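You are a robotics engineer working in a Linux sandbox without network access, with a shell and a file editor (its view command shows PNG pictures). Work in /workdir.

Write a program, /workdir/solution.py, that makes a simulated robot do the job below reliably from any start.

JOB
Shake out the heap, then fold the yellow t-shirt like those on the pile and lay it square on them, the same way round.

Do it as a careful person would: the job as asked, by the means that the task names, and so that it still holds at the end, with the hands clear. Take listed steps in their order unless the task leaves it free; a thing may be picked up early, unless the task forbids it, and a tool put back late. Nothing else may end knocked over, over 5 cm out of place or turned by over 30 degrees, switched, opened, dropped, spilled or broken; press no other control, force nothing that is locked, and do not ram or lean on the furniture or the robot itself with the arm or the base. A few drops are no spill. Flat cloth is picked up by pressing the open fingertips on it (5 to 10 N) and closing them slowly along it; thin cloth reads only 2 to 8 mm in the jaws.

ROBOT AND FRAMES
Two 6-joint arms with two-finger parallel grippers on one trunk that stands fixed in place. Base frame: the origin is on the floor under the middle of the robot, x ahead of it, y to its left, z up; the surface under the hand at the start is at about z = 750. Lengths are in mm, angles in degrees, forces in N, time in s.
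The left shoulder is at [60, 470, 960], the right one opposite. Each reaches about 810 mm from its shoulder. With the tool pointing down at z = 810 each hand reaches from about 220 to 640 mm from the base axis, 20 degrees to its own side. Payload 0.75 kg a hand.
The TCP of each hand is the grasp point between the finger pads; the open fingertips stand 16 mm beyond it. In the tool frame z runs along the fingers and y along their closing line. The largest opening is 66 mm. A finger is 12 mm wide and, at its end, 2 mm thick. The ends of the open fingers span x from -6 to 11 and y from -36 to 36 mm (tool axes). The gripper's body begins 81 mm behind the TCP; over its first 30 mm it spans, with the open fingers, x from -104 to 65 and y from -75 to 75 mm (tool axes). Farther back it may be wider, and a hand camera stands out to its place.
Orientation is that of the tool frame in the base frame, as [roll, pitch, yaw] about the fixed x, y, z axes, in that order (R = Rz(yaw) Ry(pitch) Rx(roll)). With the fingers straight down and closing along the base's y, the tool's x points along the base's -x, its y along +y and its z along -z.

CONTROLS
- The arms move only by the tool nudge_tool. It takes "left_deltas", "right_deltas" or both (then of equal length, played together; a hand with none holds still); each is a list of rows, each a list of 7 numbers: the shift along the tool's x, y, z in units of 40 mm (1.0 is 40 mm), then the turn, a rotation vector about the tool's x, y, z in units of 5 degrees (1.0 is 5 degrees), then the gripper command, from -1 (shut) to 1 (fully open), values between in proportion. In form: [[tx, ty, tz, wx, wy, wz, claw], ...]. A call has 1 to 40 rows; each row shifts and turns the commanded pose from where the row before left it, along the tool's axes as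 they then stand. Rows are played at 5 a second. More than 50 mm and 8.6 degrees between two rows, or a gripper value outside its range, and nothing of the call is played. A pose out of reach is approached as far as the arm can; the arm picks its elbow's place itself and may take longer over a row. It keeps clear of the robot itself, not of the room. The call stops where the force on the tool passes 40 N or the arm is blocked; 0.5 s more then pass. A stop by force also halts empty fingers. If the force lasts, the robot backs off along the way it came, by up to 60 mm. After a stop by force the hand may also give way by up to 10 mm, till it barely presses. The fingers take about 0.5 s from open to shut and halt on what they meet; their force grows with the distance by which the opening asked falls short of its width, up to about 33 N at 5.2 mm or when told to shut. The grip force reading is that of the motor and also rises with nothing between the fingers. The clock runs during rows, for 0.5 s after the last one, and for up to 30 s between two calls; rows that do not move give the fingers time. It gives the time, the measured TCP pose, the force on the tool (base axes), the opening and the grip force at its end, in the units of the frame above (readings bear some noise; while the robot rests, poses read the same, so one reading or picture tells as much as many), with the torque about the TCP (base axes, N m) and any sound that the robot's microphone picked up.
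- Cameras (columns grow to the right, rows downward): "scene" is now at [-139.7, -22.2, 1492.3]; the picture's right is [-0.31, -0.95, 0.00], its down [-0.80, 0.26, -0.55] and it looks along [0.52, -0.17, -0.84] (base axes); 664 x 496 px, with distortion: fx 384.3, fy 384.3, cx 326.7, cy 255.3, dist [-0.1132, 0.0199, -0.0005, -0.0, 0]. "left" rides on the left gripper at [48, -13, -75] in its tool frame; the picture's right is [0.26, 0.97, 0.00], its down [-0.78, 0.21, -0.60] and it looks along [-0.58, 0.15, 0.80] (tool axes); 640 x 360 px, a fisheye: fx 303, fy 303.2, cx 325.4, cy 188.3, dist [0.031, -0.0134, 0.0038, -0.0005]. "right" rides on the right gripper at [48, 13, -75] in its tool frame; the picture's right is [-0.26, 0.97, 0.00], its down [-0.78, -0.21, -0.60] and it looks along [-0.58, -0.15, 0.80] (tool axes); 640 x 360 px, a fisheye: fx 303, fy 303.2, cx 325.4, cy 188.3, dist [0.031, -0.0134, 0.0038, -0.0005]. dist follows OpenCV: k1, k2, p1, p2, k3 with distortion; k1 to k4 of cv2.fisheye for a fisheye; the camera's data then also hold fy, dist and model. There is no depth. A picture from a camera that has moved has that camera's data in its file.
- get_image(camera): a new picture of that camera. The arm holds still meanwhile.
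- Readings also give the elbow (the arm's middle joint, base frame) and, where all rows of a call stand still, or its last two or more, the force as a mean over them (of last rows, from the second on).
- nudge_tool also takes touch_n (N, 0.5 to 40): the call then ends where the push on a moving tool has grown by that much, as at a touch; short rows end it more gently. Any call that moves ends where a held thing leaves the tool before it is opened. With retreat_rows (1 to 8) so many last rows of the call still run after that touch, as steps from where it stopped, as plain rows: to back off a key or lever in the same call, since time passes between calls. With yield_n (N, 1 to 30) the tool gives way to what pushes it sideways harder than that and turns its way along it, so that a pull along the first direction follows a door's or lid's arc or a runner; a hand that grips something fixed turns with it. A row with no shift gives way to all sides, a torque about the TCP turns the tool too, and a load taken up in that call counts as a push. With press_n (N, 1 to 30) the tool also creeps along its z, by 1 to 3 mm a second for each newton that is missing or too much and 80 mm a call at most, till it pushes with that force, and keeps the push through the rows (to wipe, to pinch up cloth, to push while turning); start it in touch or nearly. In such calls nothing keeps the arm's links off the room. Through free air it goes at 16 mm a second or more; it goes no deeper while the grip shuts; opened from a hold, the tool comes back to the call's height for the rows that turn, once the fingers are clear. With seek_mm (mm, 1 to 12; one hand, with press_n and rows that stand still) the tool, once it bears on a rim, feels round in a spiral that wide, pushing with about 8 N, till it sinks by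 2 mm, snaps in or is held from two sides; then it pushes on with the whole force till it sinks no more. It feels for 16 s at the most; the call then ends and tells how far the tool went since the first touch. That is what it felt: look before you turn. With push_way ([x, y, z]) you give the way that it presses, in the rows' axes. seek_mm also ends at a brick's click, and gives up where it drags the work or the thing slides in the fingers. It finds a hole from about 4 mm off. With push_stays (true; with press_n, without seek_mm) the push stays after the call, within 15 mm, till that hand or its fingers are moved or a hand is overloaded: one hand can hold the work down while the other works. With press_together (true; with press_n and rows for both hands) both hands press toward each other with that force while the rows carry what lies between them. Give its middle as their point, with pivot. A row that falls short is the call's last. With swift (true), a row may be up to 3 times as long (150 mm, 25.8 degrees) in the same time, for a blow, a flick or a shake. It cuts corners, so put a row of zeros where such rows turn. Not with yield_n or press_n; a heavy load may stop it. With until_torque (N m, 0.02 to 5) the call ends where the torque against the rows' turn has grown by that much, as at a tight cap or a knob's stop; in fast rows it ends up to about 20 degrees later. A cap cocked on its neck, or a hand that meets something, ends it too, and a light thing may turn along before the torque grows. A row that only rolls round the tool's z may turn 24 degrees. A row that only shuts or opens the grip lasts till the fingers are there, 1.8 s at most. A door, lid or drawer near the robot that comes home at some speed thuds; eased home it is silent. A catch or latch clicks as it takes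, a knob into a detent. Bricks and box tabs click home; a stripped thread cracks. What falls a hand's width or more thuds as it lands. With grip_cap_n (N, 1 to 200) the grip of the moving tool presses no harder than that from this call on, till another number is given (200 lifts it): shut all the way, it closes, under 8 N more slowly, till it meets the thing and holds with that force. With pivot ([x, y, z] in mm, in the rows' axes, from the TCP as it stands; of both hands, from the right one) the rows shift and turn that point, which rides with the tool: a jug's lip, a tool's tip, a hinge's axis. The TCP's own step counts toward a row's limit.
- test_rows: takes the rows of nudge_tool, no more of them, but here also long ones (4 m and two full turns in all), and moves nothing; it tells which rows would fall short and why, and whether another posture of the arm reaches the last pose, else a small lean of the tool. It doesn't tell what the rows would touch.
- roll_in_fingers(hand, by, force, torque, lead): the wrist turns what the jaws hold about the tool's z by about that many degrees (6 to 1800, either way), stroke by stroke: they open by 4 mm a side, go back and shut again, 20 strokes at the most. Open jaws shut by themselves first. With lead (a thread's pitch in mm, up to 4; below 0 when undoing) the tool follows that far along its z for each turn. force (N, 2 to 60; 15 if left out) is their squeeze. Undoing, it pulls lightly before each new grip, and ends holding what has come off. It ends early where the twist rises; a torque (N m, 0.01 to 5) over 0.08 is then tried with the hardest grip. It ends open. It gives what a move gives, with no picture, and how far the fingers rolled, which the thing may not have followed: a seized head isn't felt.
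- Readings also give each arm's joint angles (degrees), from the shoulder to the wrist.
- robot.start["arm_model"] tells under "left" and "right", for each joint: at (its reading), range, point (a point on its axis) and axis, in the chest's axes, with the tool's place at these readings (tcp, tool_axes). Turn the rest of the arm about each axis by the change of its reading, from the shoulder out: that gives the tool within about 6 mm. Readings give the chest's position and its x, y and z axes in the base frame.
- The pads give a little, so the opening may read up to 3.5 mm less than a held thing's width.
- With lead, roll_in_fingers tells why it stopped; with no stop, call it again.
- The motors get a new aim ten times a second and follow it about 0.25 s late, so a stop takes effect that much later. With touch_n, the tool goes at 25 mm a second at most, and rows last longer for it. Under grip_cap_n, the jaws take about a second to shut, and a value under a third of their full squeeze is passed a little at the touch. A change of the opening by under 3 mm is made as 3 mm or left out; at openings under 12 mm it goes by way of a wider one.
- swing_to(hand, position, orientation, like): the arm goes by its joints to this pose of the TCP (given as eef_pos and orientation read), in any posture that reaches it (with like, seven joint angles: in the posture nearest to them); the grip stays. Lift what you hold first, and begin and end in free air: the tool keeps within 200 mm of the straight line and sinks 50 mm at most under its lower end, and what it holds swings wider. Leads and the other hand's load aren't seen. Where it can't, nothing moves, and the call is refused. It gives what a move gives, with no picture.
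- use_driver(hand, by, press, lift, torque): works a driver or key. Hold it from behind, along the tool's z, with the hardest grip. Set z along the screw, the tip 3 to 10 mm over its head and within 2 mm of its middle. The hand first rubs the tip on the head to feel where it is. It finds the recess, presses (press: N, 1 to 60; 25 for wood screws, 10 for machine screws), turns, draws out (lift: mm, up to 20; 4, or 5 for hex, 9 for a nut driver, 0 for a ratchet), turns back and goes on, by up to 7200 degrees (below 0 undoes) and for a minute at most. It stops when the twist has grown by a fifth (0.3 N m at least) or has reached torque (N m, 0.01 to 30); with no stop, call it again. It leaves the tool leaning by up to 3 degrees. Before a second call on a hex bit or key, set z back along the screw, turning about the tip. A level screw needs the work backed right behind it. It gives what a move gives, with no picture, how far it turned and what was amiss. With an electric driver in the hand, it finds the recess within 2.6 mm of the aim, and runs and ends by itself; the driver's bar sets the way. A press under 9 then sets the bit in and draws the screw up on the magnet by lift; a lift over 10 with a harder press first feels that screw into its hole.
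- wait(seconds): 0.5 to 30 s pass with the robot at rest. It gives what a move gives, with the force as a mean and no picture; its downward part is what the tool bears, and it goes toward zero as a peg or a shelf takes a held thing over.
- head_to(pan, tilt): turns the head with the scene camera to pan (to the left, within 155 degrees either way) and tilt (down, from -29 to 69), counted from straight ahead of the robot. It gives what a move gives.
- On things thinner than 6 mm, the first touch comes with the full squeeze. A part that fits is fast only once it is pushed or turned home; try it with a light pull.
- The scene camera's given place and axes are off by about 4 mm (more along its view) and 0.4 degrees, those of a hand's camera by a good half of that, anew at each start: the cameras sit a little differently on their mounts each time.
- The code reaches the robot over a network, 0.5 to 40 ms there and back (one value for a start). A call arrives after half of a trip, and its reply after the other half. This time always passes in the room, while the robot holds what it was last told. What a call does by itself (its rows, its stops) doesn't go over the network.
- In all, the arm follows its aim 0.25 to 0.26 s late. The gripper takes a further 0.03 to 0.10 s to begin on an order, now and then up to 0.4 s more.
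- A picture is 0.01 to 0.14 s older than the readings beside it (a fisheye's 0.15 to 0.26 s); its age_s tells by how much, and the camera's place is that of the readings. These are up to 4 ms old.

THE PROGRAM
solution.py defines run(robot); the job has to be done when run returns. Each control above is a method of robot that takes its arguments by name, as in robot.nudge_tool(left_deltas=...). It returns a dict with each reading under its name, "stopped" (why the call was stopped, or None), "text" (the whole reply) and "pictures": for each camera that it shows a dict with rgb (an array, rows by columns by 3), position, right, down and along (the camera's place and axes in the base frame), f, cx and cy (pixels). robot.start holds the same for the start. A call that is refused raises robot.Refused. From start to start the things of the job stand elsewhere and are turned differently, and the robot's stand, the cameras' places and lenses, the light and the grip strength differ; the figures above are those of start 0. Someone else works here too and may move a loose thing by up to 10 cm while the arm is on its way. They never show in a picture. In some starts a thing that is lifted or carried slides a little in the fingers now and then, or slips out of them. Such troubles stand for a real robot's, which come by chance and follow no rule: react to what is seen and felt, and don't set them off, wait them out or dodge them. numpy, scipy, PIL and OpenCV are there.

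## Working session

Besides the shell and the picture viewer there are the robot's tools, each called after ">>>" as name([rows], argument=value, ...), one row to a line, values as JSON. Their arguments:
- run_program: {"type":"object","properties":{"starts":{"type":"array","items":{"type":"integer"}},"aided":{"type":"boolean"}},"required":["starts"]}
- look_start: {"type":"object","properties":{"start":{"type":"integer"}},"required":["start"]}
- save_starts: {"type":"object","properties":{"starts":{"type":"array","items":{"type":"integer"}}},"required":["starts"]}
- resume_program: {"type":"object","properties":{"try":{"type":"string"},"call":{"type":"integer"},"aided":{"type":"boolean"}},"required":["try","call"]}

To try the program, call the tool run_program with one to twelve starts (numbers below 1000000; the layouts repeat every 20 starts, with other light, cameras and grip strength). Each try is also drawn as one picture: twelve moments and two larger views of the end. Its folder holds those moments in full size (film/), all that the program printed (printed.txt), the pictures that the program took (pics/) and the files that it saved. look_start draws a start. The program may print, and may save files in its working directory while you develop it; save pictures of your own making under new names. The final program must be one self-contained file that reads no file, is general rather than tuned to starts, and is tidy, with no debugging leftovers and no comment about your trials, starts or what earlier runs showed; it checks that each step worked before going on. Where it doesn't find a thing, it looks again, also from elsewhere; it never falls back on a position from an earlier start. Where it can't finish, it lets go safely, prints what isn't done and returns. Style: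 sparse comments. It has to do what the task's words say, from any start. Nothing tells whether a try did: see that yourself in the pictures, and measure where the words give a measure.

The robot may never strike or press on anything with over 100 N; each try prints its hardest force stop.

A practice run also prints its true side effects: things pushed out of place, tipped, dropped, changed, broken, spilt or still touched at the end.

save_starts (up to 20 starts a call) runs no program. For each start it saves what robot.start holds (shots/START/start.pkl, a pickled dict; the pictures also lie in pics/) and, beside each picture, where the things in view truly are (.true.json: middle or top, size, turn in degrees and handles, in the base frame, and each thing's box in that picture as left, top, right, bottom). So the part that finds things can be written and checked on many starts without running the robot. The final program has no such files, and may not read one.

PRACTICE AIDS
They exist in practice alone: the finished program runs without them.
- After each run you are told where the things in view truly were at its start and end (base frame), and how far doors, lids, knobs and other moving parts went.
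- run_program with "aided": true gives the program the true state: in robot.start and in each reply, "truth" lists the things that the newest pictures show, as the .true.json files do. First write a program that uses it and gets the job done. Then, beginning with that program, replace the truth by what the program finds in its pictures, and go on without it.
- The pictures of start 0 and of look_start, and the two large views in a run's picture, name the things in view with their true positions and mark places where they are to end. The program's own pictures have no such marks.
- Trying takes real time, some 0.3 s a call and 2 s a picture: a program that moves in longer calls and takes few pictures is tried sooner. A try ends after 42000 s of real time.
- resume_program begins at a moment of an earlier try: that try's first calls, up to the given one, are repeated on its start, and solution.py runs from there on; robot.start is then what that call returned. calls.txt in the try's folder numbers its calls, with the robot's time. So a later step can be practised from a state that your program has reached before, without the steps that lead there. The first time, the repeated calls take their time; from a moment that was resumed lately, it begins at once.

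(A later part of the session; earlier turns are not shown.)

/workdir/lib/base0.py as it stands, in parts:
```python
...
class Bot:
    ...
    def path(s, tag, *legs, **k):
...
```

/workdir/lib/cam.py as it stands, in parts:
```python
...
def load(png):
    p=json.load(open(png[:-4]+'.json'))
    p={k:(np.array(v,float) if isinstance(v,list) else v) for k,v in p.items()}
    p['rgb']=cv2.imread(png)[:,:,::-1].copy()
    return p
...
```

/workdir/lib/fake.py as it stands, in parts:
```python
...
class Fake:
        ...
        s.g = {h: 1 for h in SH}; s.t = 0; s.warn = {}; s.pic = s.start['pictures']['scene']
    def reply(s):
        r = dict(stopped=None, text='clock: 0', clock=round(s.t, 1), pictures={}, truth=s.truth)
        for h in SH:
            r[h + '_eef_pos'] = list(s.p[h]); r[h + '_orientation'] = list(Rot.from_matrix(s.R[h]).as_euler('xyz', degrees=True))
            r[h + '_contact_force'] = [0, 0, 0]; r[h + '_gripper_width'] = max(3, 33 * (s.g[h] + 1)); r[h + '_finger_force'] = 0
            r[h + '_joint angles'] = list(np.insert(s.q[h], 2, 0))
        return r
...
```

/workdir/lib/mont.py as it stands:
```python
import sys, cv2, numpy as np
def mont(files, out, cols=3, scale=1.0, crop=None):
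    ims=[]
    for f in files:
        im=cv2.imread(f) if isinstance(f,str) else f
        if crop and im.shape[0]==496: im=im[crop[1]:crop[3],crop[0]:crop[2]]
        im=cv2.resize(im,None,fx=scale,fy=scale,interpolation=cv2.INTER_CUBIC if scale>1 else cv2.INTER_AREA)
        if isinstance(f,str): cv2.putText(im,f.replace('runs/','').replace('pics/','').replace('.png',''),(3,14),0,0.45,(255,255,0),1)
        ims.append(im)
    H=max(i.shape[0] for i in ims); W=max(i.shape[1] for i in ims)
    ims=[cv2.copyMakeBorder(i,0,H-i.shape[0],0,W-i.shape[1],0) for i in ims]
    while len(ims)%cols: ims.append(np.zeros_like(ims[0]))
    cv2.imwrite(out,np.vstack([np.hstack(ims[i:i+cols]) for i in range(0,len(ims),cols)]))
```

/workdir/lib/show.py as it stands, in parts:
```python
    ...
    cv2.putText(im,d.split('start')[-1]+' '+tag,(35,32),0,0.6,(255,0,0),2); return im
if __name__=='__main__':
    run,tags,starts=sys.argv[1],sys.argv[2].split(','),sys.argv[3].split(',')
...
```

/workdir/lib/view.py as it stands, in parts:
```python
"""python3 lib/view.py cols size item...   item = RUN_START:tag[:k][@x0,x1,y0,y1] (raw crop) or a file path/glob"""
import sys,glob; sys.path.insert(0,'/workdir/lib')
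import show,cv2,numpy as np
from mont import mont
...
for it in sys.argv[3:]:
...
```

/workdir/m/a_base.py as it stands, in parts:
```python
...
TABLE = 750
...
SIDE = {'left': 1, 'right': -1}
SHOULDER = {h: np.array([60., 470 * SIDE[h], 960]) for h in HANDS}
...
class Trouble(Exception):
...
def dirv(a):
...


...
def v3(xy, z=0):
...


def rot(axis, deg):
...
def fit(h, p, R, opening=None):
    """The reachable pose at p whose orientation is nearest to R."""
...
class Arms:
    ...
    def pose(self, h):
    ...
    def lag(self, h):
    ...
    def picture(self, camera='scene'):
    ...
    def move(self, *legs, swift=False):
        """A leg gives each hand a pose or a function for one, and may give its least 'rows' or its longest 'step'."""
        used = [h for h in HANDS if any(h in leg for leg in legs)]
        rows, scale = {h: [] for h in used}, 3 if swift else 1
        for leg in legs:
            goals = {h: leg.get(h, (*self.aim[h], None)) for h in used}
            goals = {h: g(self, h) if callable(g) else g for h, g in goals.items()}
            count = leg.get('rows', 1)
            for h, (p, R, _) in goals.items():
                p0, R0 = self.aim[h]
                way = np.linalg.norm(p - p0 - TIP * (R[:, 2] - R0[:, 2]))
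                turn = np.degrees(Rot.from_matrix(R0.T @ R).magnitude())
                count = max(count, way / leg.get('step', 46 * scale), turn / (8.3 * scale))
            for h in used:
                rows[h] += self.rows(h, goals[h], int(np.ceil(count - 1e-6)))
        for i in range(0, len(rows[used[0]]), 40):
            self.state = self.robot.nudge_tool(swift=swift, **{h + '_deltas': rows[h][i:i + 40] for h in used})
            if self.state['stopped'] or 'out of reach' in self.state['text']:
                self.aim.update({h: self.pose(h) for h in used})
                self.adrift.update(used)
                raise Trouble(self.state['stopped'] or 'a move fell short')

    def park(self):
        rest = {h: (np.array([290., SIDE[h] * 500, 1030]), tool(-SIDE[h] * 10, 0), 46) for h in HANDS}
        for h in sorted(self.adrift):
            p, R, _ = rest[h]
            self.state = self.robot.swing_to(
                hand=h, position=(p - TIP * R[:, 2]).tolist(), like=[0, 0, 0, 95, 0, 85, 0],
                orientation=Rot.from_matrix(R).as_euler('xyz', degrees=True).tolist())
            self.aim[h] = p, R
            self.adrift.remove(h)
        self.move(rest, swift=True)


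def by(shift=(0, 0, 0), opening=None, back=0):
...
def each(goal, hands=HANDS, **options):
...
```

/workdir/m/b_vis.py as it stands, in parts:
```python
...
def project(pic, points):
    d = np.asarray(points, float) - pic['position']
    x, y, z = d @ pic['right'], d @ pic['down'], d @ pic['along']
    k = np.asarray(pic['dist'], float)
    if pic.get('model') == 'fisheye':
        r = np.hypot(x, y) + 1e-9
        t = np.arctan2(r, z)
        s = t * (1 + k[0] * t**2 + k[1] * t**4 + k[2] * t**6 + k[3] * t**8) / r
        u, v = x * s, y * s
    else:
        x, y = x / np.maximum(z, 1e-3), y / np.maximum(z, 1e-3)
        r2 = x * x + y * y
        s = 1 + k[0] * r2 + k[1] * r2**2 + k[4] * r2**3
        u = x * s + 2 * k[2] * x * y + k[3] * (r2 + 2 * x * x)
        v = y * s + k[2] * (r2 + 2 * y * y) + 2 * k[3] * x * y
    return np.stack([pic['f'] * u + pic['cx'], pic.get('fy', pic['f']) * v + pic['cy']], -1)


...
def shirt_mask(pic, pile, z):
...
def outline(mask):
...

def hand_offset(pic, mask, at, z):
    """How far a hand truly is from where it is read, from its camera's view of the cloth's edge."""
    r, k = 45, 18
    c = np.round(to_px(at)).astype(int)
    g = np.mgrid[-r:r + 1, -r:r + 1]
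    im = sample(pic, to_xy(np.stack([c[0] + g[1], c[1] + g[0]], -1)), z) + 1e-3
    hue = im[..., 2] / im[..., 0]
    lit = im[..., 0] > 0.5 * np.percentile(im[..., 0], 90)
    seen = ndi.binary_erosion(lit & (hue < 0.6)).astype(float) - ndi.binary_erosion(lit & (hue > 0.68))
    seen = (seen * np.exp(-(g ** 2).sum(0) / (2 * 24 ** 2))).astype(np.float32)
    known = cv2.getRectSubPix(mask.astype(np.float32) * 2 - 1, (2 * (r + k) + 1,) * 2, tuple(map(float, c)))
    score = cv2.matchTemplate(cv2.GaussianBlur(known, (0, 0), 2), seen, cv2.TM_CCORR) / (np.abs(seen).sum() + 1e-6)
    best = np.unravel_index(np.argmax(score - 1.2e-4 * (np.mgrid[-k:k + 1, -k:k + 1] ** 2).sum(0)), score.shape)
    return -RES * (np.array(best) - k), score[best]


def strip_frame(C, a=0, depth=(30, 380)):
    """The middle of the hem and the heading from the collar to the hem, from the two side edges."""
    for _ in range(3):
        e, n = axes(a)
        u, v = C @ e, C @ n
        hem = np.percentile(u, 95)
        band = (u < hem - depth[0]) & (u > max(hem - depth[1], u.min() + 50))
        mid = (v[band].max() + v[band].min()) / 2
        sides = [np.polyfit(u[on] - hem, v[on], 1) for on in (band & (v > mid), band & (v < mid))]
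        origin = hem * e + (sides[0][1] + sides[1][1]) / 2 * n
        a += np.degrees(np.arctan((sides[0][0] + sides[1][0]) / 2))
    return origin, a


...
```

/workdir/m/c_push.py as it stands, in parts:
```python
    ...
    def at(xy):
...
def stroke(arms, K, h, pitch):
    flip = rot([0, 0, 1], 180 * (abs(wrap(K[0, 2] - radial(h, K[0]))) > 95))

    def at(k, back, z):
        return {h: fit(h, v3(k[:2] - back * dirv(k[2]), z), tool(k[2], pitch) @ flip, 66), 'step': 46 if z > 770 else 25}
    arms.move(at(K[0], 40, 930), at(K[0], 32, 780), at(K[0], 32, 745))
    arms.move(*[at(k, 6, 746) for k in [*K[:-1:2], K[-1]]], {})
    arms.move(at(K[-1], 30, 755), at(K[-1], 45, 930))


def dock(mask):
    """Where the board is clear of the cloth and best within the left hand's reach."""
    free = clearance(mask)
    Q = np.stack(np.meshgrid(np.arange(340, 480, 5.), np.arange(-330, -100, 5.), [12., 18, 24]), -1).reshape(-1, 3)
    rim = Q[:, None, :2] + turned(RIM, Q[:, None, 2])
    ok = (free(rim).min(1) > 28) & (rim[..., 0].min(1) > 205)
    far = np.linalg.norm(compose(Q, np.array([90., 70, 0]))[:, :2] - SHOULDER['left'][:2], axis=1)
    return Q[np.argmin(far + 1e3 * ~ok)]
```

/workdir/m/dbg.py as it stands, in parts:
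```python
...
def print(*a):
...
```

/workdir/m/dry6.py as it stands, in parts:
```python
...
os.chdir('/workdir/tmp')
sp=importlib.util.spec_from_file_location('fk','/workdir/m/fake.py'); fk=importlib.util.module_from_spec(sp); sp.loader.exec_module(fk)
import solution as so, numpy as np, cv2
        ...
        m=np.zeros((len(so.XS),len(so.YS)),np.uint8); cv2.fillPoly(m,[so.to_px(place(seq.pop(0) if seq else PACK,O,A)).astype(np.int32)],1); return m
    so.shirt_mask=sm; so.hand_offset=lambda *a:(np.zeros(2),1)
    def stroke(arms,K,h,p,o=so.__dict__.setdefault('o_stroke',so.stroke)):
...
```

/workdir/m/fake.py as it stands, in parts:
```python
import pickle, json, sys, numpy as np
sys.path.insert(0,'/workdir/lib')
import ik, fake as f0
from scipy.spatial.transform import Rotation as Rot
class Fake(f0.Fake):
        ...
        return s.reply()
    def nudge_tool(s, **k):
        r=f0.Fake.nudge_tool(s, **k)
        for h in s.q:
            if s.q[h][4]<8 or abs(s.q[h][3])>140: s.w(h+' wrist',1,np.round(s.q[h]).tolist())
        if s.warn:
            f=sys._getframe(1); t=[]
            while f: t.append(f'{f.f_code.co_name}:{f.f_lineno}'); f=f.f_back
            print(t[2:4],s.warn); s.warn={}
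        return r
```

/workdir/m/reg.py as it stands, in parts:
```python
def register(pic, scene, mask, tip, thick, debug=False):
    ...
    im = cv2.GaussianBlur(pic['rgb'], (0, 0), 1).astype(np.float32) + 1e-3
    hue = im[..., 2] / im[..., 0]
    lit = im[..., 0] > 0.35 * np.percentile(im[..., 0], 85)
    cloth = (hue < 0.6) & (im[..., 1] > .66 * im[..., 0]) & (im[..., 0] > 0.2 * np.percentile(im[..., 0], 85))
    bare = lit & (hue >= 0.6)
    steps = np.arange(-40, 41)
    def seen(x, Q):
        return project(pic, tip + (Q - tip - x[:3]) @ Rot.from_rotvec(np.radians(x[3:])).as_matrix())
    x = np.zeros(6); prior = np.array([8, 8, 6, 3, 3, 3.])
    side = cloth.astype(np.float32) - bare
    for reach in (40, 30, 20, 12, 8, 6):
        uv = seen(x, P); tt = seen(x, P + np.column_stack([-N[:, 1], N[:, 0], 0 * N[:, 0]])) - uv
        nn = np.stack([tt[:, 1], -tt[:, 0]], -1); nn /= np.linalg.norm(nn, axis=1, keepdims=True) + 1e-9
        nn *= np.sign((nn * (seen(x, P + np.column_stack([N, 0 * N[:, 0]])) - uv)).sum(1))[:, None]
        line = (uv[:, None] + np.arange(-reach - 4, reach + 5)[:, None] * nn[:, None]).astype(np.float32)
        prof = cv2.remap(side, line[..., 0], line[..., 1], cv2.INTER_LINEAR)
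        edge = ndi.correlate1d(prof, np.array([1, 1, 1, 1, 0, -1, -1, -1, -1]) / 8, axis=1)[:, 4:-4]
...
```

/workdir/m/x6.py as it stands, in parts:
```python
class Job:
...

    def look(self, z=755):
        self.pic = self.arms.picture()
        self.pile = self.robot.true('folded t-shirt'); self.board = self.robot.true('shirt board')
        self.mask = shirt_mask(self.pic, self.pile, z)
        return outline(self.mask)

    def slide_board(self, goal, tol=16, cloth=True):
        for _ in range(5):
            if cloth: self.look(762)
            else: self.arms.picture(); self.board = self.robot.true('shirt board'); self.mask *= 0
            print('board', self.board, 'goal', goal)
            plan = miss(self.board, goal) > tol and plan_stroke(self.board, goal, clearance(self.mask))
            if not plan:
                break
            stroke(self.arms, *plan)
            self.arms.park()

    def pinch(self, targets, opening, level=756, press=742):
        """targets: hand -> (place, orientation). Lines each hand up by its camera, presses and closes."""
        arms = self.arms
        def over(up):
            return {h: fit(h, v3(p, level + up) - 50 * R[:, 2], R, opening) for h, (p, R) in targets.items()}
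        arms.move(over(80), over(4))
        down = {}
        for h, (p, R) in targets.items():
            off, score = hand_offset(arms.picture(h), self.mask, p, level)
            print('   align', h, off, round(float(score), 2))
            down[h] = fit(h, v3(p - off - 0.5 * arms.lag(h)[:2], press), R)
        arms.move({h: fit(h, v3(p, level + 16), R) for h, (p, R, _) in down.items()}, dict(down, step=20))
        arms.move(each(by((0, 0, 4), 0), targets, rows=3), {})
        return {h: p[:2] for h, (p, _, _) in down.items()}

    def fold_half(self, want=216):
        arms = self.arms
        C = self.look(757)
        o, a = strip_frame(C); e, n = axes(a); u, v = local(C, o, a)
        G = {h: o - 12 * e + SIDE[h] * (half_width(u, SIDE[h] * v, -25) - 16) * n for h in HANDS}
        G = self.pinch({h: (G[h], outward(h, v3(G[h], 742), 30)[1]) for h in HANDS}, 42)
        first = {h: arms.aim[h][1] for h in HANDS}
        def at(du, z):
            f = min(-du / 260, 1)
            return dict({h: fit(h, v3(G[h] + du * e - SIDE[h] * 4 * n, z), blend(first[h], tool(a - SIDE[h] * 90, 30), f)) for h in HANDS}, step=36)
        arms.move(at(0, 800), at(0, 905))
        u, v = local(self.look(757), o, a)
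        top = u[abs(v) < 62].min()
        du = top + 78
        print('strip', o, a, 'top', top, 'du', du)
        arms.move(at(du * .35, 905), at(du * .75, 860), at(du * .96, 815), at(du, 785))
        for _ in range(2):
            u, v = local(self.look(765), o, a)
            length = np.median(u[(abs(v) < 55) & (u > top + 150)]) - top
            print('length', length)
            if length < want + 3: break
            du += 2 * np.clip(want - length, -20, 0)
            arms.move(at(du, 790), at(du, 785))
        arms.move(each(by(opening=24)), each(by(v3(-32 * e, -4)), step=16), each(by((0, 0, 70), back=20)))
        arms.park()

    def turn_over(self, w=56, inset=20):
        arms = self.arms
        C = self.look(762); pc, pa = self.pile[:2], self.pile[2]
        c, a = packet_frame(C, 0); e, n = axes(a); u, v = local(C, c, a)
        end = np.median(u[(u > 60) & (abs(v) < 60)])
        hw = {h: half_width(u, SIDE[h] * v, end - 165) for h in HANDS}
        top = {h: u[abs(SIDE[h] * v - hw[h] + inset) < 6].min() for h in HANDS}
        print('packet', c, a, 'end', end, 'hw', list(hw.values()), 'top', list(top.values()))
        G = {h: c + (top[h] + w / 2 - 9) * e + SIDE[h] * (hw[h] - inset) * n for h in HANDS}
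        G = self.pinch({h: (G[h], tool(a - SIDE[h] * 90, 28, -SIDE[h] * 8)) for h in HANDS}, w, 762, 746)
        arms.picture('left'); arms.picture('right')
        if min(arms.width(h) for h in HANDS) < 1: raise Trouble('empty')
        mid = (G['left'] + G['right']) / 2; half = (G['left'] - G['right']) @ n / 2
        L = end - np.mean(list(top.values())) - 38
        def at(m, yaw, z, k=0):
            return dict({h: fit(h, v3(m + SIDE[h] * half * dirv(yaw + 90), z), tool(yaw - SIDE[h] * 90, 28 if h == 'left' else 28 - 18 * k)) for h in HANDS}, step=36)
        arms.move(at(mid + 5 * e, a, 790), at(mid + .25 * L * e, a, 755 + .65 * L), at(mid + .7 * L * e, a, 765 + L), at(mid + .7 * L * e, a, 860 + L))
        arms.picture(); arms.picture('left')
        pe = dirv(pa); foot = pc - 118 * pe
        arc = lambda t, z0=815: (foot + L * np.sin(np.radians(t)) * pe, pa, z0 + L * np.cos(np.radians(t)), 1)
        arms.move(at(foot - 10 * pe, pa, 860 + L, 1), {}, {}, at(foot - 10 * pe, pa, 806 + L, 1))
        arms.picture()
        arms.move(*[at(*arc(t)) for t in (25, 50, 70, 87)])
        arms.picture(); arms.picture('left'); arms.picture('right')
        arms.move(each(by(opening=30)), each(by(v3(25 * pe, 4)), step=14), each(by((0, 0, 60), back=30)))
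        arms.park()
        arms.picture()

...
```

View /workdir/tmp/o.png

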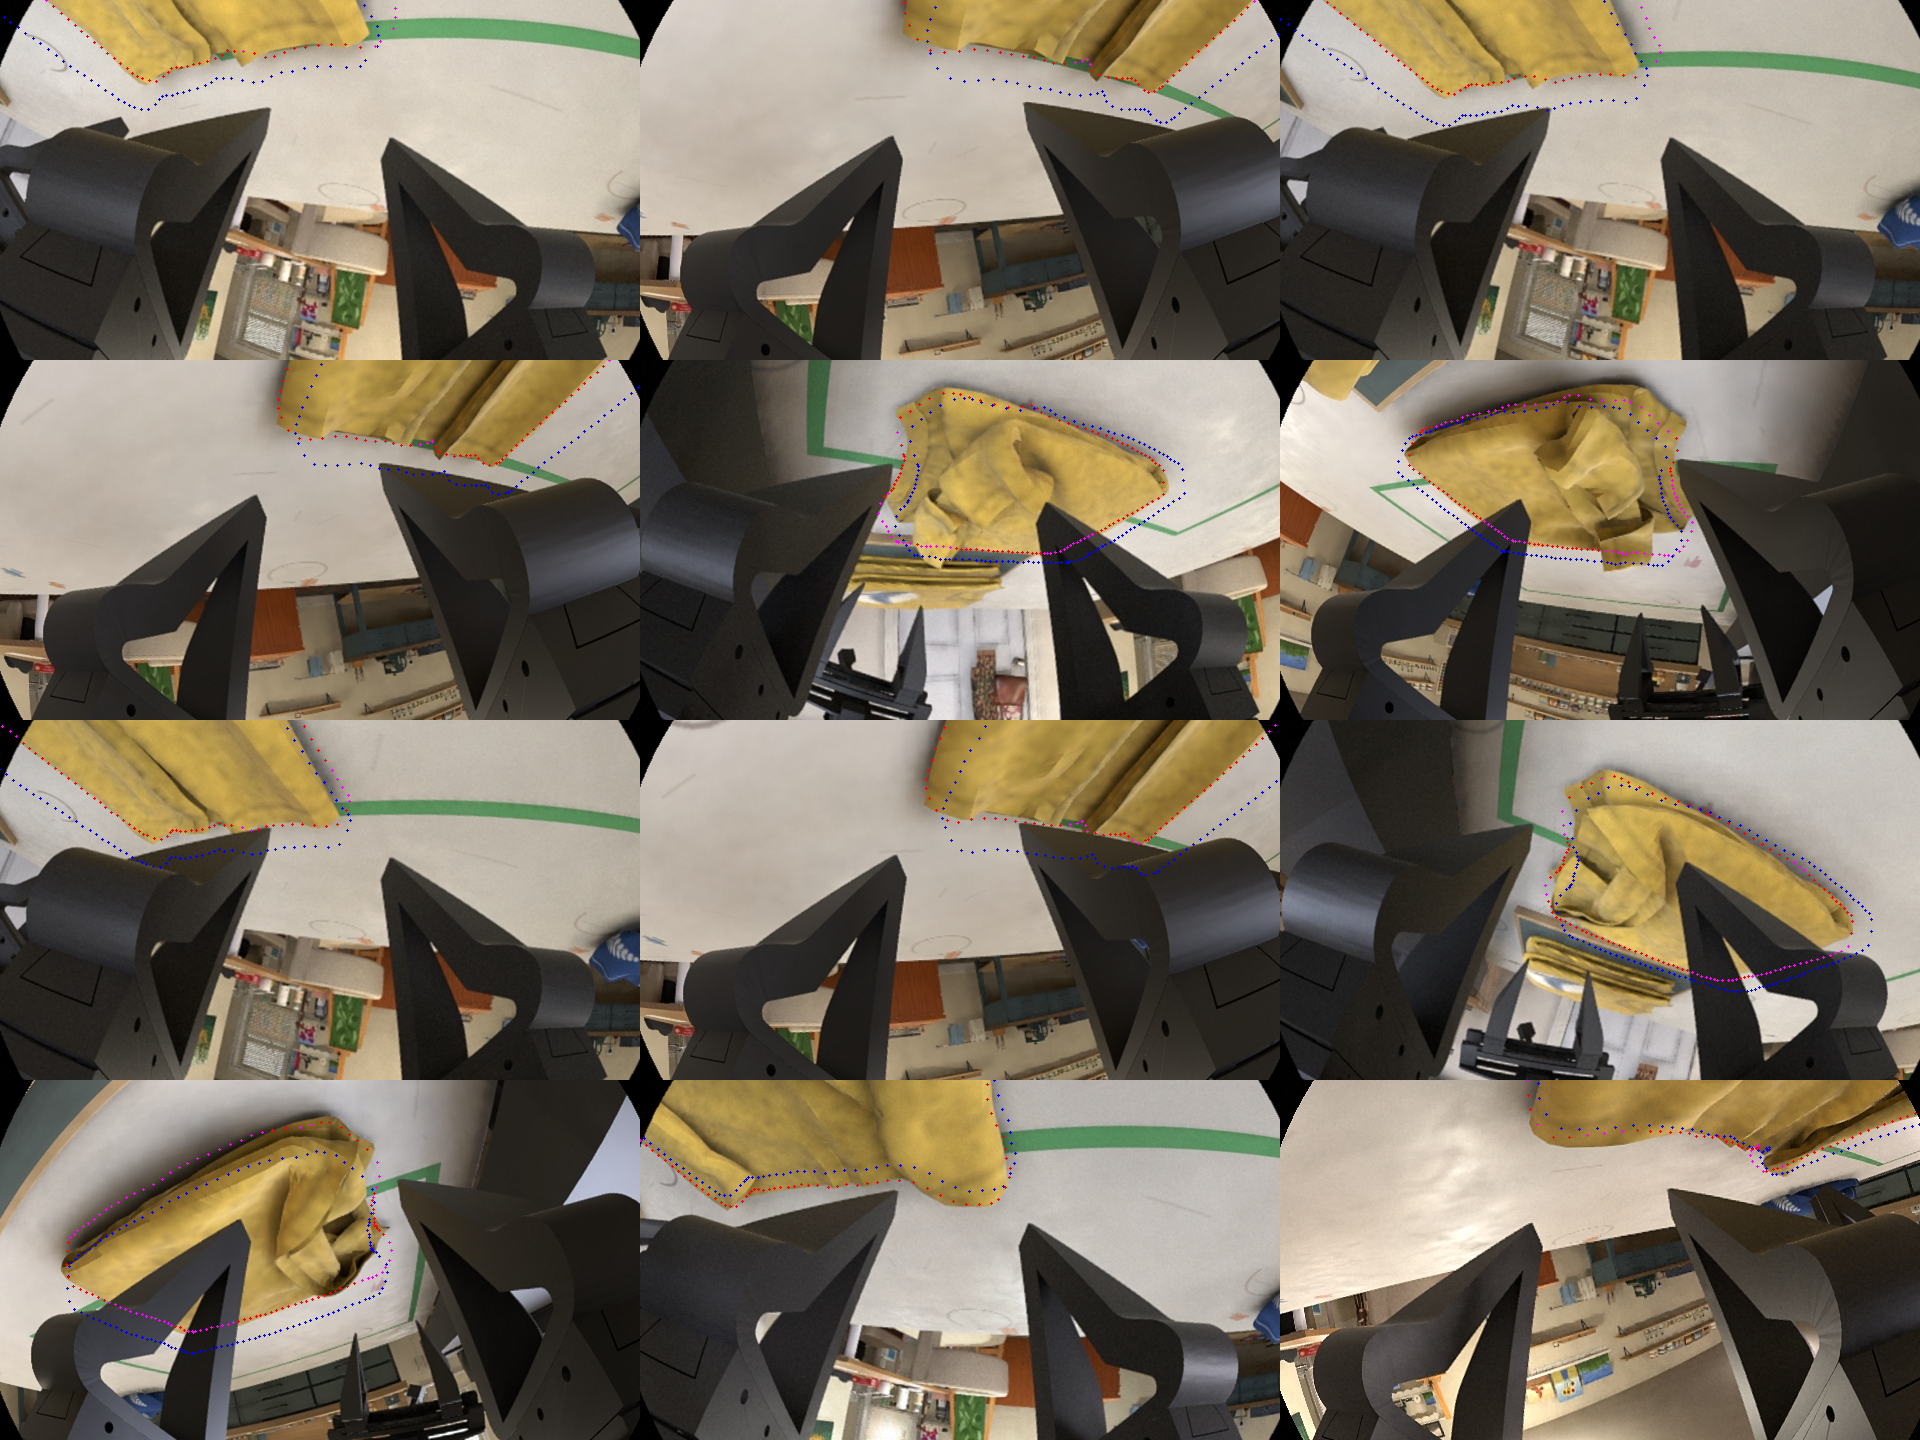

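```bash
cd /workdir; python3 - <<'E'
s=open('m/b_vis.py').read()
i=s.index('def hand_offset'); j=s.index('def strip_frame')
new='''def edge_points(scene, mask, thick, eye):
    """The cloth's silhouette as another camera at eye would see it, with outward normals."""
    C = outline(mask)[::3]
    t = np.roll(C, -2, 0) - np.roll(C, 2, 0)
    N = np.stack([t[:, 1], -t[:, 0]], -1) / (np.linalg.norm(t, axis=1, keepdims=True) + 1e-9)
    N *= np.sign(((C - C.mean(0)) * N).sum())

    def height(cam):
        away = C - cam[:2]
        return TABLE + 2 + (thick - 2) * np.clip(.3 + (N * away).sum(1) / np.linalg.norm(away, axis=1), 0, 1)
    cam = np.asarray(scene['position'])
    C = cam[:2] + (C - cam[:2]) * ((cam[2] - height(cam)) / (cam[2] - TABLE - thick / 2))[:, None]
    return np.column_stack([C, height(np.asarray(eye))]), np.column_stack([N, 0 * N[:, 0]])


def hand_offset(pic, tip, P, N):
    """How far the fingertips truly are from where they are read: fits the hand camera's pose to the cloth's edge."""
    im = cv2.GaussianBlur(pic['rgb'], (0, 0), 1).astype(np.float32) + 1e-3
    light = im[..., 0] / np.percentile(im[..., 0], 85)
    cloth = (im[..., 2] < 0.6 * im[..., 0]) & (im[..., 1] > .66 * im[..., 0]) & (light > 0.15)
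    above_fingers = np.arange(len(im))[:, None] < 95
    side = cloth.astype(np.float32) - (~cloth & ((light > 0.35) | above_fingers & (light > 0.05)))
    x, prior = np.zeros(6), np.array([7, 7, 3, 3, 3, 3.])

    def seen(y, Q):
        return project(pic, tip + (Q - tip - y[:3]) @ rot(y[3:], 1))
    for reach in (44, 30, 20, 12, 8, 6):
        uv = seen(x, P)
        normal = (seen(x, P + np.cross([0, 0, 1], N)) - uv)[:, ::-1] * [1, -1]
        normal *= (np.sign((normal * (seen(x, P + N) - uv)).sum(1)) / (np.linalg.norm(normal, axis=1) + 1e-9))[:, None]
        line = (uv[:, None] + np.arange(-reach - 4, reach + 5)[:, None] * normal[:, None]).astype(np.float32)
        profile = cv2.remap(side, line[..., 0], line[..., 1], cv2.INTER_LINEAR)
        edge = ndi.correlate1d(profile, np.array([1, 1, 1, 1, 0, -1, -1, -1, -1]) / 8, axis=1)[:, 4:-4]
        k = np.argmax(edge - 0.2 * abs(np.arange(-reach, reach + 1)) / reach, 1)
        good = edge[np.arange(len(k)), k] > 0.7
        if good.sum() < 15:
            return np.zeros(6)
        target = (uv + (k - reach)[:, None] * normal)[good]
        sigma, soft = 750 / np.linalg.norm(P[good] - pic['position'], axis=1) + 0.5, max(1, reach / 8)

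        def residual(y):
            r = ((seen(y, P[good]) - target) * normal[good]).sum(1) / sigma
            return np.r_[0.35 * np.sign(r) * soft * np.sqrt(np.log1p((r / soft) ** 2)), y / prior]
        x = least_squares(residual, x, max_nfev=8).x
    return x


'''
open('m/b_vis.py','w').write(s[:i]+new+s[j:])
s=open('m/a_base.py').read()
s=s.replace("from scipy.spatial","from scipy.optimize import least_squares\nfrom scipy.spatial")
s=s.replace('''    def park(self):''','''    def softness(self, h):
        """Millimetres the hand yields upward per newton."""
        return 0.35 + 1.7 * (max(0, np.linalg.norm(self.aim[h][0][:2] - SHOULDER[h][:2]) - 400) / 300) ** 2

    def press(self, hands, force=11):
        for _ in range(8):
            missing = {h: force - max(self.state[h + '_contact_force'][2], 2) for h in hands}
            leg = {h: by((0, 0, -(f + 1) * self.softness(h))) for h, f in missing.items() if f > 2}
            if not leg:
                return
            self.move(leg)
        raise Trouble('the fingers found nothing to press on')

    def park(self):''')
s=s.replace('''                self.adrift.update(used)
''','''                self.adrift.update(used)
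''')
open('m/a_base.py','w').write(s)
s=open('m/c_push.py').read()
i=s.index("    arms.move(at(K[0], 40, 930)"); j=s.index('def dock')
s=s[:i]+'''    arms.move(at(K[0], 40, 930), at(K[0], 32, 785), at(K[0], 32, 762))
    arms.press([h], 9)
    z = arms.aim[h][0][2] + 1 + 9 * arms.softness(h)
    arms.move(at(K[0], 32, z + 3), *[at(k, 5, z) for k in [*K[:-1:2], K[-1]]], {})
    behind = -arms.lag(h)[:2] @ dirv(K[-1, 2])
    if behind > 4:
        arms.move(at(K[-1], 5 - min(behind, 20), z))
    arms.move(at(K[-1], 30, z + 10), at(K[-1], 45, 930))


'''+s[j:]
open('m/c_push.py','w').write(s)
s=open('m/x6.py').read()
s=s.replace('''    def look(self, z=755):
        self.pic = self.arms.picture()''','''    def look(self, thick=8):
        self.pic, self.thick = self.arms.picture(), thick; z = TABLE + thick / 2''')
s=s.replace('look(762)','look(24)').replace('look(757)','look(14)').replace('look(765)','look(30)')
i=s.index('    def pinch'); j=s.index('    def fold_half')
s=s[:i]+'''    def pinch(self, targets, opening):
        """targets: hand -> (place, orientation). Lines each hand up by its camera, presses and closes."""
        arms = self.arms
        def over(z):
            return {h: fit(h, v3(p, z) - 60 * R[:, 2], R, opening) for h, (p, R) in targets.items()}
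        arms.move(over(850), over(790))
        down = {}
        for h, (p, R) in targets.items():
            pic = arms.picture(h)
            off = hand_offset(pic, arms.pose(h)[0], *edge_points(self.pic, self.mask, self.thick, pic['position']))
            print('   align', h, off)
            down[h] = fit(h, v3(p - off[:2], 762), R)
        arms.move({h: fit(h, v3(p, 790), R) for h, (p, R, _) in down.items()}, dict(down, step=20))
        arms.press(targets)
        arms.picture()
        arms.move(each(by((0, 0, 1), 0), targets, rows=3), {})
        return {h: p[:2] for h, (p, _, _) in down.items()}

'''+s[j:]
s=s.replace("w, 762, 746)","w)").replace("tol=16","tol=22").replace("arms.move(at(0, 800), at(0, 905))","arms.move(at(0, 810), at(0, 925))")
open('m/x6.py','w').write(s)
s=open('m/fake.py').read()
s=s.replace("    def nudge_tool","    def reply(s):\n        r=f0.Fake.reply(s)\n        for h in s.q: r[h+'_contact_force']=[0,0,max(0,3*(757-(s.p[h]+16*s.R[h][:,2])[2]))]\n        return r\n    def nudge_tool")
open('m/fake.py','w').write(s)
s=open('m/dry6.py').read().replace("(np.zeros(2),1)","np.zeros(6)")
open('m/dry6.py','w').write(s)
E
cat m/a_base.py m/b_vis.py m/c_push.py m/dbg.py m/x6.py > solution.py; python3 m/dry6.py 650 -10 0 3 2>&1 | cut -c1-300
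cat > m/t_reg.py <<'E'
import sys,glob,json,time; sys.path.insert(0,'/workdir/lib')
exec(open('/workdir/m/a_base.py').read()); exec(open('/workdir/m/b_vis.py').read())
import cam
def tip_of(pic,h):
    s=SIDE[h]; Cm=np.array([[.26*s,.97,0],[-.78,.21*s,-.6],[-.58,.15*s,.8]])
    R=np.array([pic['right'],pic['down'],pic['along']]).T@np.linalg.inv(Cm.T)
    return pic['position']-R@np.array([48,-13*s,-75-16])
if __name__=='__main__':
    for run in ('009_start3','011_start3','012_start3','010_start15'):
        fs=sorted(glob.glob(f'/workdir/runs/{run}/pics/*.png')); k=0
        for f in fs:
            if '/000' in f: continue
            if 'scene' in f: sc=f; continue
            k+=1
            if k>4: break
            h='left' if 'left' in f else 'right'; S=cam.load(sc); W=cam.load(f)
            pl=np.array([420,-435,30.]) if k<3 else np.array([365,-275,8.])
            if '15' in run[4:]: pl=np.array([485,-301,30.])
            th=14 if k<3 else 24
            m=shirt_mask(S,pl,750+th/2); tip=tip_of(W,h)
            print(run,h,tip.round(),hand_offset(W,tip,*edge_points(S,m,th,W['position'])).round(1))
E
python3 m/t_reg.py
```

```text
['pinch:517', 'fold_half:528'] {'hands': (-30, 1)}
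['press:161', 'pinch:518'] {'hands': (-30, 0)}
['pinch:520', 'fold_half:528'] {'hands': (-30, 0)}
['fold_half:533', 'run:583'] {'hands': (-22, 2)}
['fold_half:538', 'run:583'] {'hands': (-38, 0)}
  stroke right 14 [ 419. -434.   29.] -> [ 364. -276.] 10
  stroke right 14 [ 364. -276.   10.] -> [ 419. -434.] 29
3 time 63
009_start3 left [643.  57. 801.] [ 6.6 -3.6  2.8 -5.3  1.3  1.5]
009_start3 right [644. -82. 797.] [ 3.9  4.7  2.5  6.1  0.7 -1.4]
011_start3 left [615.  70. 805.] [ 5.5 -2.7  2.6 -6.5  0.5  2.5]
011_start3 right [618. -94. 806.] [ 4.8  5.1  2.5  6.1  0.2 -1.8]
011_start3 left [275.  71. 816.] [ 2.8  5.   1.  -3.5 -1.3  4.2]
011_start3 right [ 282. -106.  818.] [ 3.5  0.2  1.2  2.8 -1.4 -1.9]
012_start3 left [612.  78. 793.] [ 5.4  4.8  2.3 -6.1  0.8  1.6]
012_start3 right [616. -96. 794.] [ 4.1  6.   2.6  6.4  0.5 -2. ]
012_start3 left [276.  73. 808.] [ 4.4  2.5  1.  -3.8  1.2  4. ]
012_start3 right [ 291. -111.  806.] [ 5.3  7.6  2.1  4.3 -1.1 -1.2]
010_start15 left [643. 136. 797.] [-6.   3.4 -0.8  0.5  1.8 -1. ]
010_start15 right [647. -22. 794.] [-3.6  0.7 -0.   1.7  1.1  0.7]
```

>>> resume_program(try="008_start3", call=39, aided=true)

```text
start 3: the program crashed; ended at 127 s after 49 calls; force stops 0; side effects: pile board was pushed out of place; bird shirt is still touched; picture: runs/013_start3/film.png
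truly, at the start (base frame, mm): t-shirt middle [410.0, -9.0, 780.0], its own corners (two of the hem, then the upper outer ends) [[392.0, -28.0, 762.0], [416.0, -27.0, 751.0], [502.0, -63.0, 751.0], [343.0, 70.0, 766.0]], the middle of its top edge [448.0, 31.0, 752.0], 21% lying open; folded t-shirt middle [420.0, -435.0, 793.0], turned -60.0 degrees; folded t-shirt middle [420.0, -437.0, 772.0], turned -62.0 degrees; shirt board middle [419.0, -434.0, 756.0], turned -61.0 degrees
truly, at the end (base frame, mm): t-shirt middle [288.0, -272.0, 859.0], its own corners (two of the hem, then the upper outer ends) [[382.0, -137.0, 760.0], [386.0, -141.0, 782.0], [305.0, -389.0, 883.0], [234.0, -222.0, 850.0]], the middle of its top edge [213.0, -334.0, 999.0], 27% lying open; folded t-shirt middle [375.0, -299.0, 793.0], turned -80.0 degrees; folded t-shirt middle [378.0, -292.0, 772.0], turned -81.0 degrees; shirt board middle [374.0, -297.0, 756.0], turned -81.0 degrees
Traceback (most recent call last):
  File "solution.py", line 586, in run
    job.turn_over()
    ~~~~~~~~~~~~~^^
  File "solution.py", line 571, in turn_over
    arms.move(*[at(*arc(t)) for t in (25, 50, 70, 87)])
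                ~~^^^^^^^^^
  File "solution.py", line 564, in at
    return dict({h: fit(h, v3(m + SIDE[h] * half * dirv(yaw + 90), z), tool(yaw - SIDE[h] * 90, 28 if h == 'left' else 28 - 18 * k)) for h in HANDS}, step=36)
                    ~~~^^^^^^^^^^^^^^^^^^^^^^^^^^^^^^^^^^^^^^^^^^^^^^^^^^^^^^^^^^^^^^^^^^^^^^^^^^^^^^^^^^^^^^^^^^^^^^^^^^^^^^^^^^^^^
  File "solution.py", line 82, in fit
    raise Trouble('a place is out of reach')
<run_path>.Trouble: a place is out of reach
```

```bash
cd /workdir; cat runs/013_start3/log.txt | cut -c1-200 | grep -v '^    T ' | sed -n 8,150p; ls runs/013_start3/pics/*.png | tail -14
```

```text
#4 get_image look.s dt 2 06:20 clock None stop None
#5 get_image look<fold_half.s dt 2 06:20 clock None stop None
#6 nudge_tool pinch<fold_half dt 10 06:20 clock 75.6 stop None
    l [607, 80, 832] lag [-2, 4, -5] F [1, 0, 4] w 42.9 q [0, 34, 0]
    r [611, -97, 833] lag [-2, -2, -8] F [1, 1, 3] w 42.9 q [0, 42, 1]
#7 get_image pinch<fold_half.l dt 5 06:20 clock None stop None
   align left [ 5.4 -2.9  2.1 -4.8 -0.2  1.6]
#8 get_image pinch<fold_half.r dt 3 06:20 clock None stop None
   align right [ 5.2  4.7  2.1  4.1 -0.4 -0.4]
#9 nudge_tool pinch<fold_half dt 12 06:20 clock 77.0 stop None
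    l [631, 62, 755] lag [-2, 5, -7] F [-11, 9, 7] w 42.9 q [0, 33, 0]
    r [633, -83, 758] lag [-2, 0, -4] F [-12, -8, 8] w 42.9 q [0, 40, 0]
#10 nudge_tool press<pinch<fold_half dt 12 06:21 clock 77.9 stop None
    l [635, 59, 755] lag [3, 2, 4] F [-11, 9, 11] w 42.9 q [0, 32, 0]
    r [635, -81, 757] lag [0, 2, 2] F [-10, -7, 10] w 42.9 q [0, 39, 0]
#11 get_image pinch<fold_half.s dt 2 06:21 clock None stop None
#12 nudge_tool pinch<fold_half dt 98 06:22 clock 84.6 stop None
    l [632, 52, 756] lag [0, -5, 4] F [-6, 3, 9] w 0.0 q [0, 32, 0]
    r [634, -77, 758] lag [-1, 6, 2] F [-1, 0, 6] w 5.5 q [0, 39, 0]
#13 nudge_tool fold_half dt 26 06:23 clock 86.3 stop None
    l [627, 56, 886] lag [-6, 3, -39] F [1, 0, -5] w 0.0 q [0, 55, 0]
    r [629, -78, 890] lag [-6, 1, -35] F [-1, 0, -5] w 3.3 q [2, 61, 0]
#14 get_image look<fold_half.s dt 2 06:23 clock None stop None
strip [651.1 -10.6] 0.8 top -396.9 du -318.9
#15 nudge_tool fold_half dt 42 06:23 clock 89.3 stop None
    l [313, 54, 780] lag [-1, 5, -5] F [2, 0, 3] w 0.0 q [46, 25, -78]
    r [316, -86, 779] lag [0, -3, -6] F [2, 0, 3] w 3.3 q [52, 26, -88]
#16 get_image look<fold_half.s dt 2 06:23 clock None stop None
length 230.7
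#17 nudge_tool fold_half dt 15 06:24 clock 90.3 stop None
    l [283, 55, 772] lag [-2, 7, -13] F [5, -5, -4] w 0.0 q [49, 22, -78]
    r [285, -89, 773] lag [-1, -6, -12] F [5, 6, -3] w 3.3 q [56, 23, -89]
#18 get_image look<fold_half.s dt 2 06:24 clock None stop None
length 197.6
#19 nudge_tool fold_half dt 93 06:25 clock 96.9 stop None
    l [248, 67, 854] lag [-5, 9, -14] F [-1, 0, -5] w 24.1 q [31, 30, -56]
    r [247, -101, 854] lag [-8, -7, -14] F [0, 2, -4] w 24.1 q [37, 30, -66]
#20 nudge_tool park<fold_half dt 9 06:25 clock 98.2 stop None
    l [291, 502, 1022] lag [1, 2, -8] F [-5, -1, -4] w 46.2 q [0, 87, -18]
    r [280, -502, 1028] lag [-10, -2, -2] F [-4, 0, -3] w 46.2 q [0, 88, -19]
#21 get_image look.s dt 2 06:25 clock None stop None
#22 get_image look<slide_board.s dt 1 06:26 clock None stop None
board [ 419. -434.   29.] goal [ 370. -305.   12.]
#23 nudge_tool stroke<slide_board dt 5 06:26 clock 101.6 stop None
    r [454, -587, 759] lag [-4, 0, -3] F [1, 0, 3] w 64.4 q [10, 60, 34]
#24 nudge_tool press<stroke<slide_board dt 1 06:26 clock 102.3 stop None
    r [454, -586, 756] lag [-4, 0, -3] F [0, -1, 2] w 64.4 q [10, 60, 34]
#25 nudge_tool press<stroke<slide_board dt 1 06:26 clock 103.1 stop None
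    r [454, -586, 753] lag [-4, 0, -3] F [1, 0, 2] w 64.4 q [10, 60, 34]
#26 nudge_tool press<stroke<slide_board dt 1 06:26 clock 103.9 stop None
    r [454, -586, 751] lag [-4, 0, -3] F [1, 0, 5] w 64.4 q [10, 59, 34]
#27 nudge_tool press<stroke<slide_board dt 2 06:26 clock 104.6 stop None
    r [454, -586, 751] lag [-4, 0, -2] F [-5, 0, 7] w 64.4 q [10, 59, 34]
#28 nudge_tool press<stroke<slide_board dt 1 06:26 clock 105.3 stop None
    r [454, -586, 750] lag [-4, 0, 0] F [-6, 2, 9] w 64.4 q [10, 59, 34]
#29 nudge_tool stroke<slide_board dt 14 06:26 clock 109.0 stop None
    r [354, -438, 751] lag [-2, -8, -5] F [6, -6, -1] w 64.4 q [23, 36, 55]
#30 nudge_tool stroke<slide_board dt 3 06:26 clock 109.8 stop None
    r [353, -431, 751] lag [-2, -8, -4] F [6, -5, -2] w 64.4 q [24, 36, 56]
#31 nudge_tool stroke<slide_board dt 5 06:26 clock 111.5 stop None
    r [359, -467, 917] lag [-6, 3, -13] F [0, 1, -4] w 64.4 q [14, 71, 63]
#32 nudge_tool park<slide_board dt 2 06:26 clock 112.8 stop None
    l [292, 504, 1025] lag [2, 4, -5] F [-2, -1, 0] w 46.2 q [0, 87, -18]
    r [288, -500, 1023] lag [-2, 0, -7] F [1, 0, -1] w 46.2 q [0, 88, -17]
#33 get_image look<slide_board.s dt 1 06:26 clock None stop None
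board [ 374. -297.    9.] goal [ 370. -305.   12.]
#34 get_image look<turn_over.s dt 1 06:26 clock None stop None
packet [356.4 -37.8] -19.3 end 118.7 hw [np.float64(85.0108172306242), np.float64(85.42110370094795)] top [np.float64(-127.75440302361024), np.float64(-114.88767059986091)]
#35 nudge_tool pinch<turn_over dt 7 06:26 clock 116.5 stop None
    l [294, 87, 839] lag [3, 3, -3] F [1, 0, 3] w 55.1 q [36, 53, -83]
    r [243, -99, 838] lag [1, -3, -4] F [1, 1, 4] w 55.1 q [37, 23, -44]
#36 get_image pinch<turn_over.l dt 3 06:26 clock None stop None
   align left [ 2.2 -0.8  0.3  1.1 -0.4  3.6]
#37 get_image pinch<turn_over.r dt 2 06:26 clock None stop None
   align right [ 3.3  1.   1.3  5.8  0.5 -2.3]
#38 nudge_tool pinch<turn_over dt 11 06:27 clock 117.9 stop None
    l [272, 66, 759] lag [-1, 5, -3] F [0, 1, 4] w 55.1 q [43, 43, -90]
    r [240, -70, 764] lag [-1, -1, 2] F [-4, -6, 14] w 54.4 q [66, 20, -71]
#39 nudge_tool press<pinch<turn_over dt 12 06:27 clock 118.7 stop None
    l [273, 64, 759] lag [0, 4, 0] F [-2, 2, 9] w 54.8 q [44, 42, -90]
#40 nudge_tool press<pinch<turn_over dt 11 06:27 clock 119.4 stop None
    l [273, 64, 758] lag [0, 3, 1] F [-3, 5, 12] w 54.8 q [44, 42, -91]
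#41 get_image pinch<turn_over.s dt 2 06:27 clock None stop None
#42 nudge_tool pinch<turn_over dt 28 06:27 clock 121.1 stop None
    l [273, 64, 754] lag [0, 4, -5] F [-1, 2, 5] w 1.9 q [44, 42, -91]
    r [240, -71, 759] lag [-1, -2, -4] F [1, 2, 1] w 2.2 q [67, 20, -72]
#43 get_image turn_over.l dt 2 06:27 clock None stop None
#44 get_image turn_over.r dt 2 06:28 clock None stop None
#45 nudge_tool turn_over dt 46 06:28 clock 124.2 stop None
    l [411, 11, 1045] lag [-2, 0, -17] F [-13, 11, -6] w 1.9 q [29, 92, -63]
    r [365, -113, 1046] lag [-4, 0, -16] F [0, -1, -5] w 2.2 q [13, 65, -30]
#46 get_image turn_over.s dt 2 06:28 clock None stop None
#47 get_image turn_over.l dt 3 06:28 clock None stop None
#48 nudge_tool turn_over dt 43 06:29 clock 127.3 stop None
    l [239, -255, 993] lag [2, 1, -15] F [-5, 18, -4] w 1.9 q [14, 43, -11]
    r [259, -389, 1007] lag [-1, -2, -1] F [0, 1, 4] w 2.2 q [10, 84, -89]
#49 get_image turn_over.s dt 1 06:29 clock None stop None
runs/013_start3/pics/069_scene.png
runs/013_start3/pics/071_scene.png
runs/013_start3/pics/075_scene.png
runs/013_start3/pics/076_scene.png
runs/013_start3/pics/089_scene.png
runs/013_start3/pics/090_scene.png
runs/013_start3/pics/092_left.png
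runs/013_start3/pics/093_right.png
runs/013_start3/pics/098_scene.png
runs/013_start3/pics/100_left.png
runs/013_start3/pics/101_right.png
runs/013_start3/pics/103_scene.png
runs/013_start3/pics/104_left.png
runs/013_start3/pics/106_scene.png
```

View /workdir/runs/013_start3/film.png

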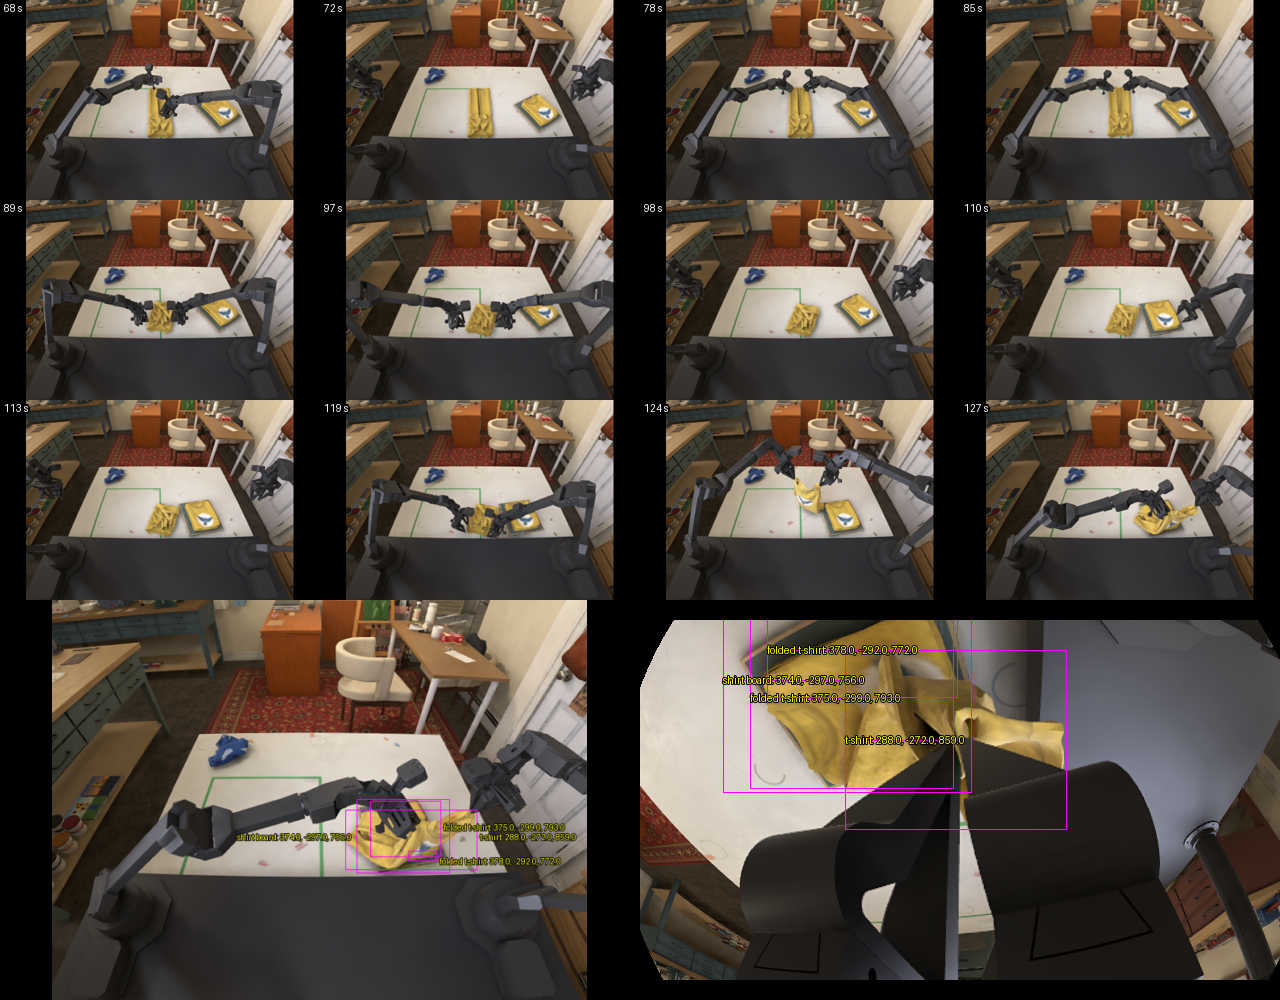

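```bash
cd /workdir; ls runs/013_start3/pics/*.png | head -12; python3 lib/view.py 3 620 runs/013_start3/pics/06[0-9]_scene.png@250,410,130,270 runs/013_start3/pics/071_scene.png@230,430,200,380 runs/013_start3/pics/103_scene.png@230,430,170,350 runs/013_start3/pics/104_left.png
```

```text
runs/013_start3/pics/055_scene.png
runs/013_start3/pics/056_scene.png
runs/013_start3/pics/058_left.png
runs/013_start3/pics/059_right.png
runs/013_start3/pics/063_scene.png
runs/013_start3/pics/067_scene.png
runs/013_start3/pics/069_scene.png
runs/013_start3/pics/071_scene.png
runs/013_start3/pics/075_scene.png
runs/013_start3/pics/076_scene.png
runs/013_start3/pics/089_scene.png
runs/013_start3/pics/090_scene.png
```

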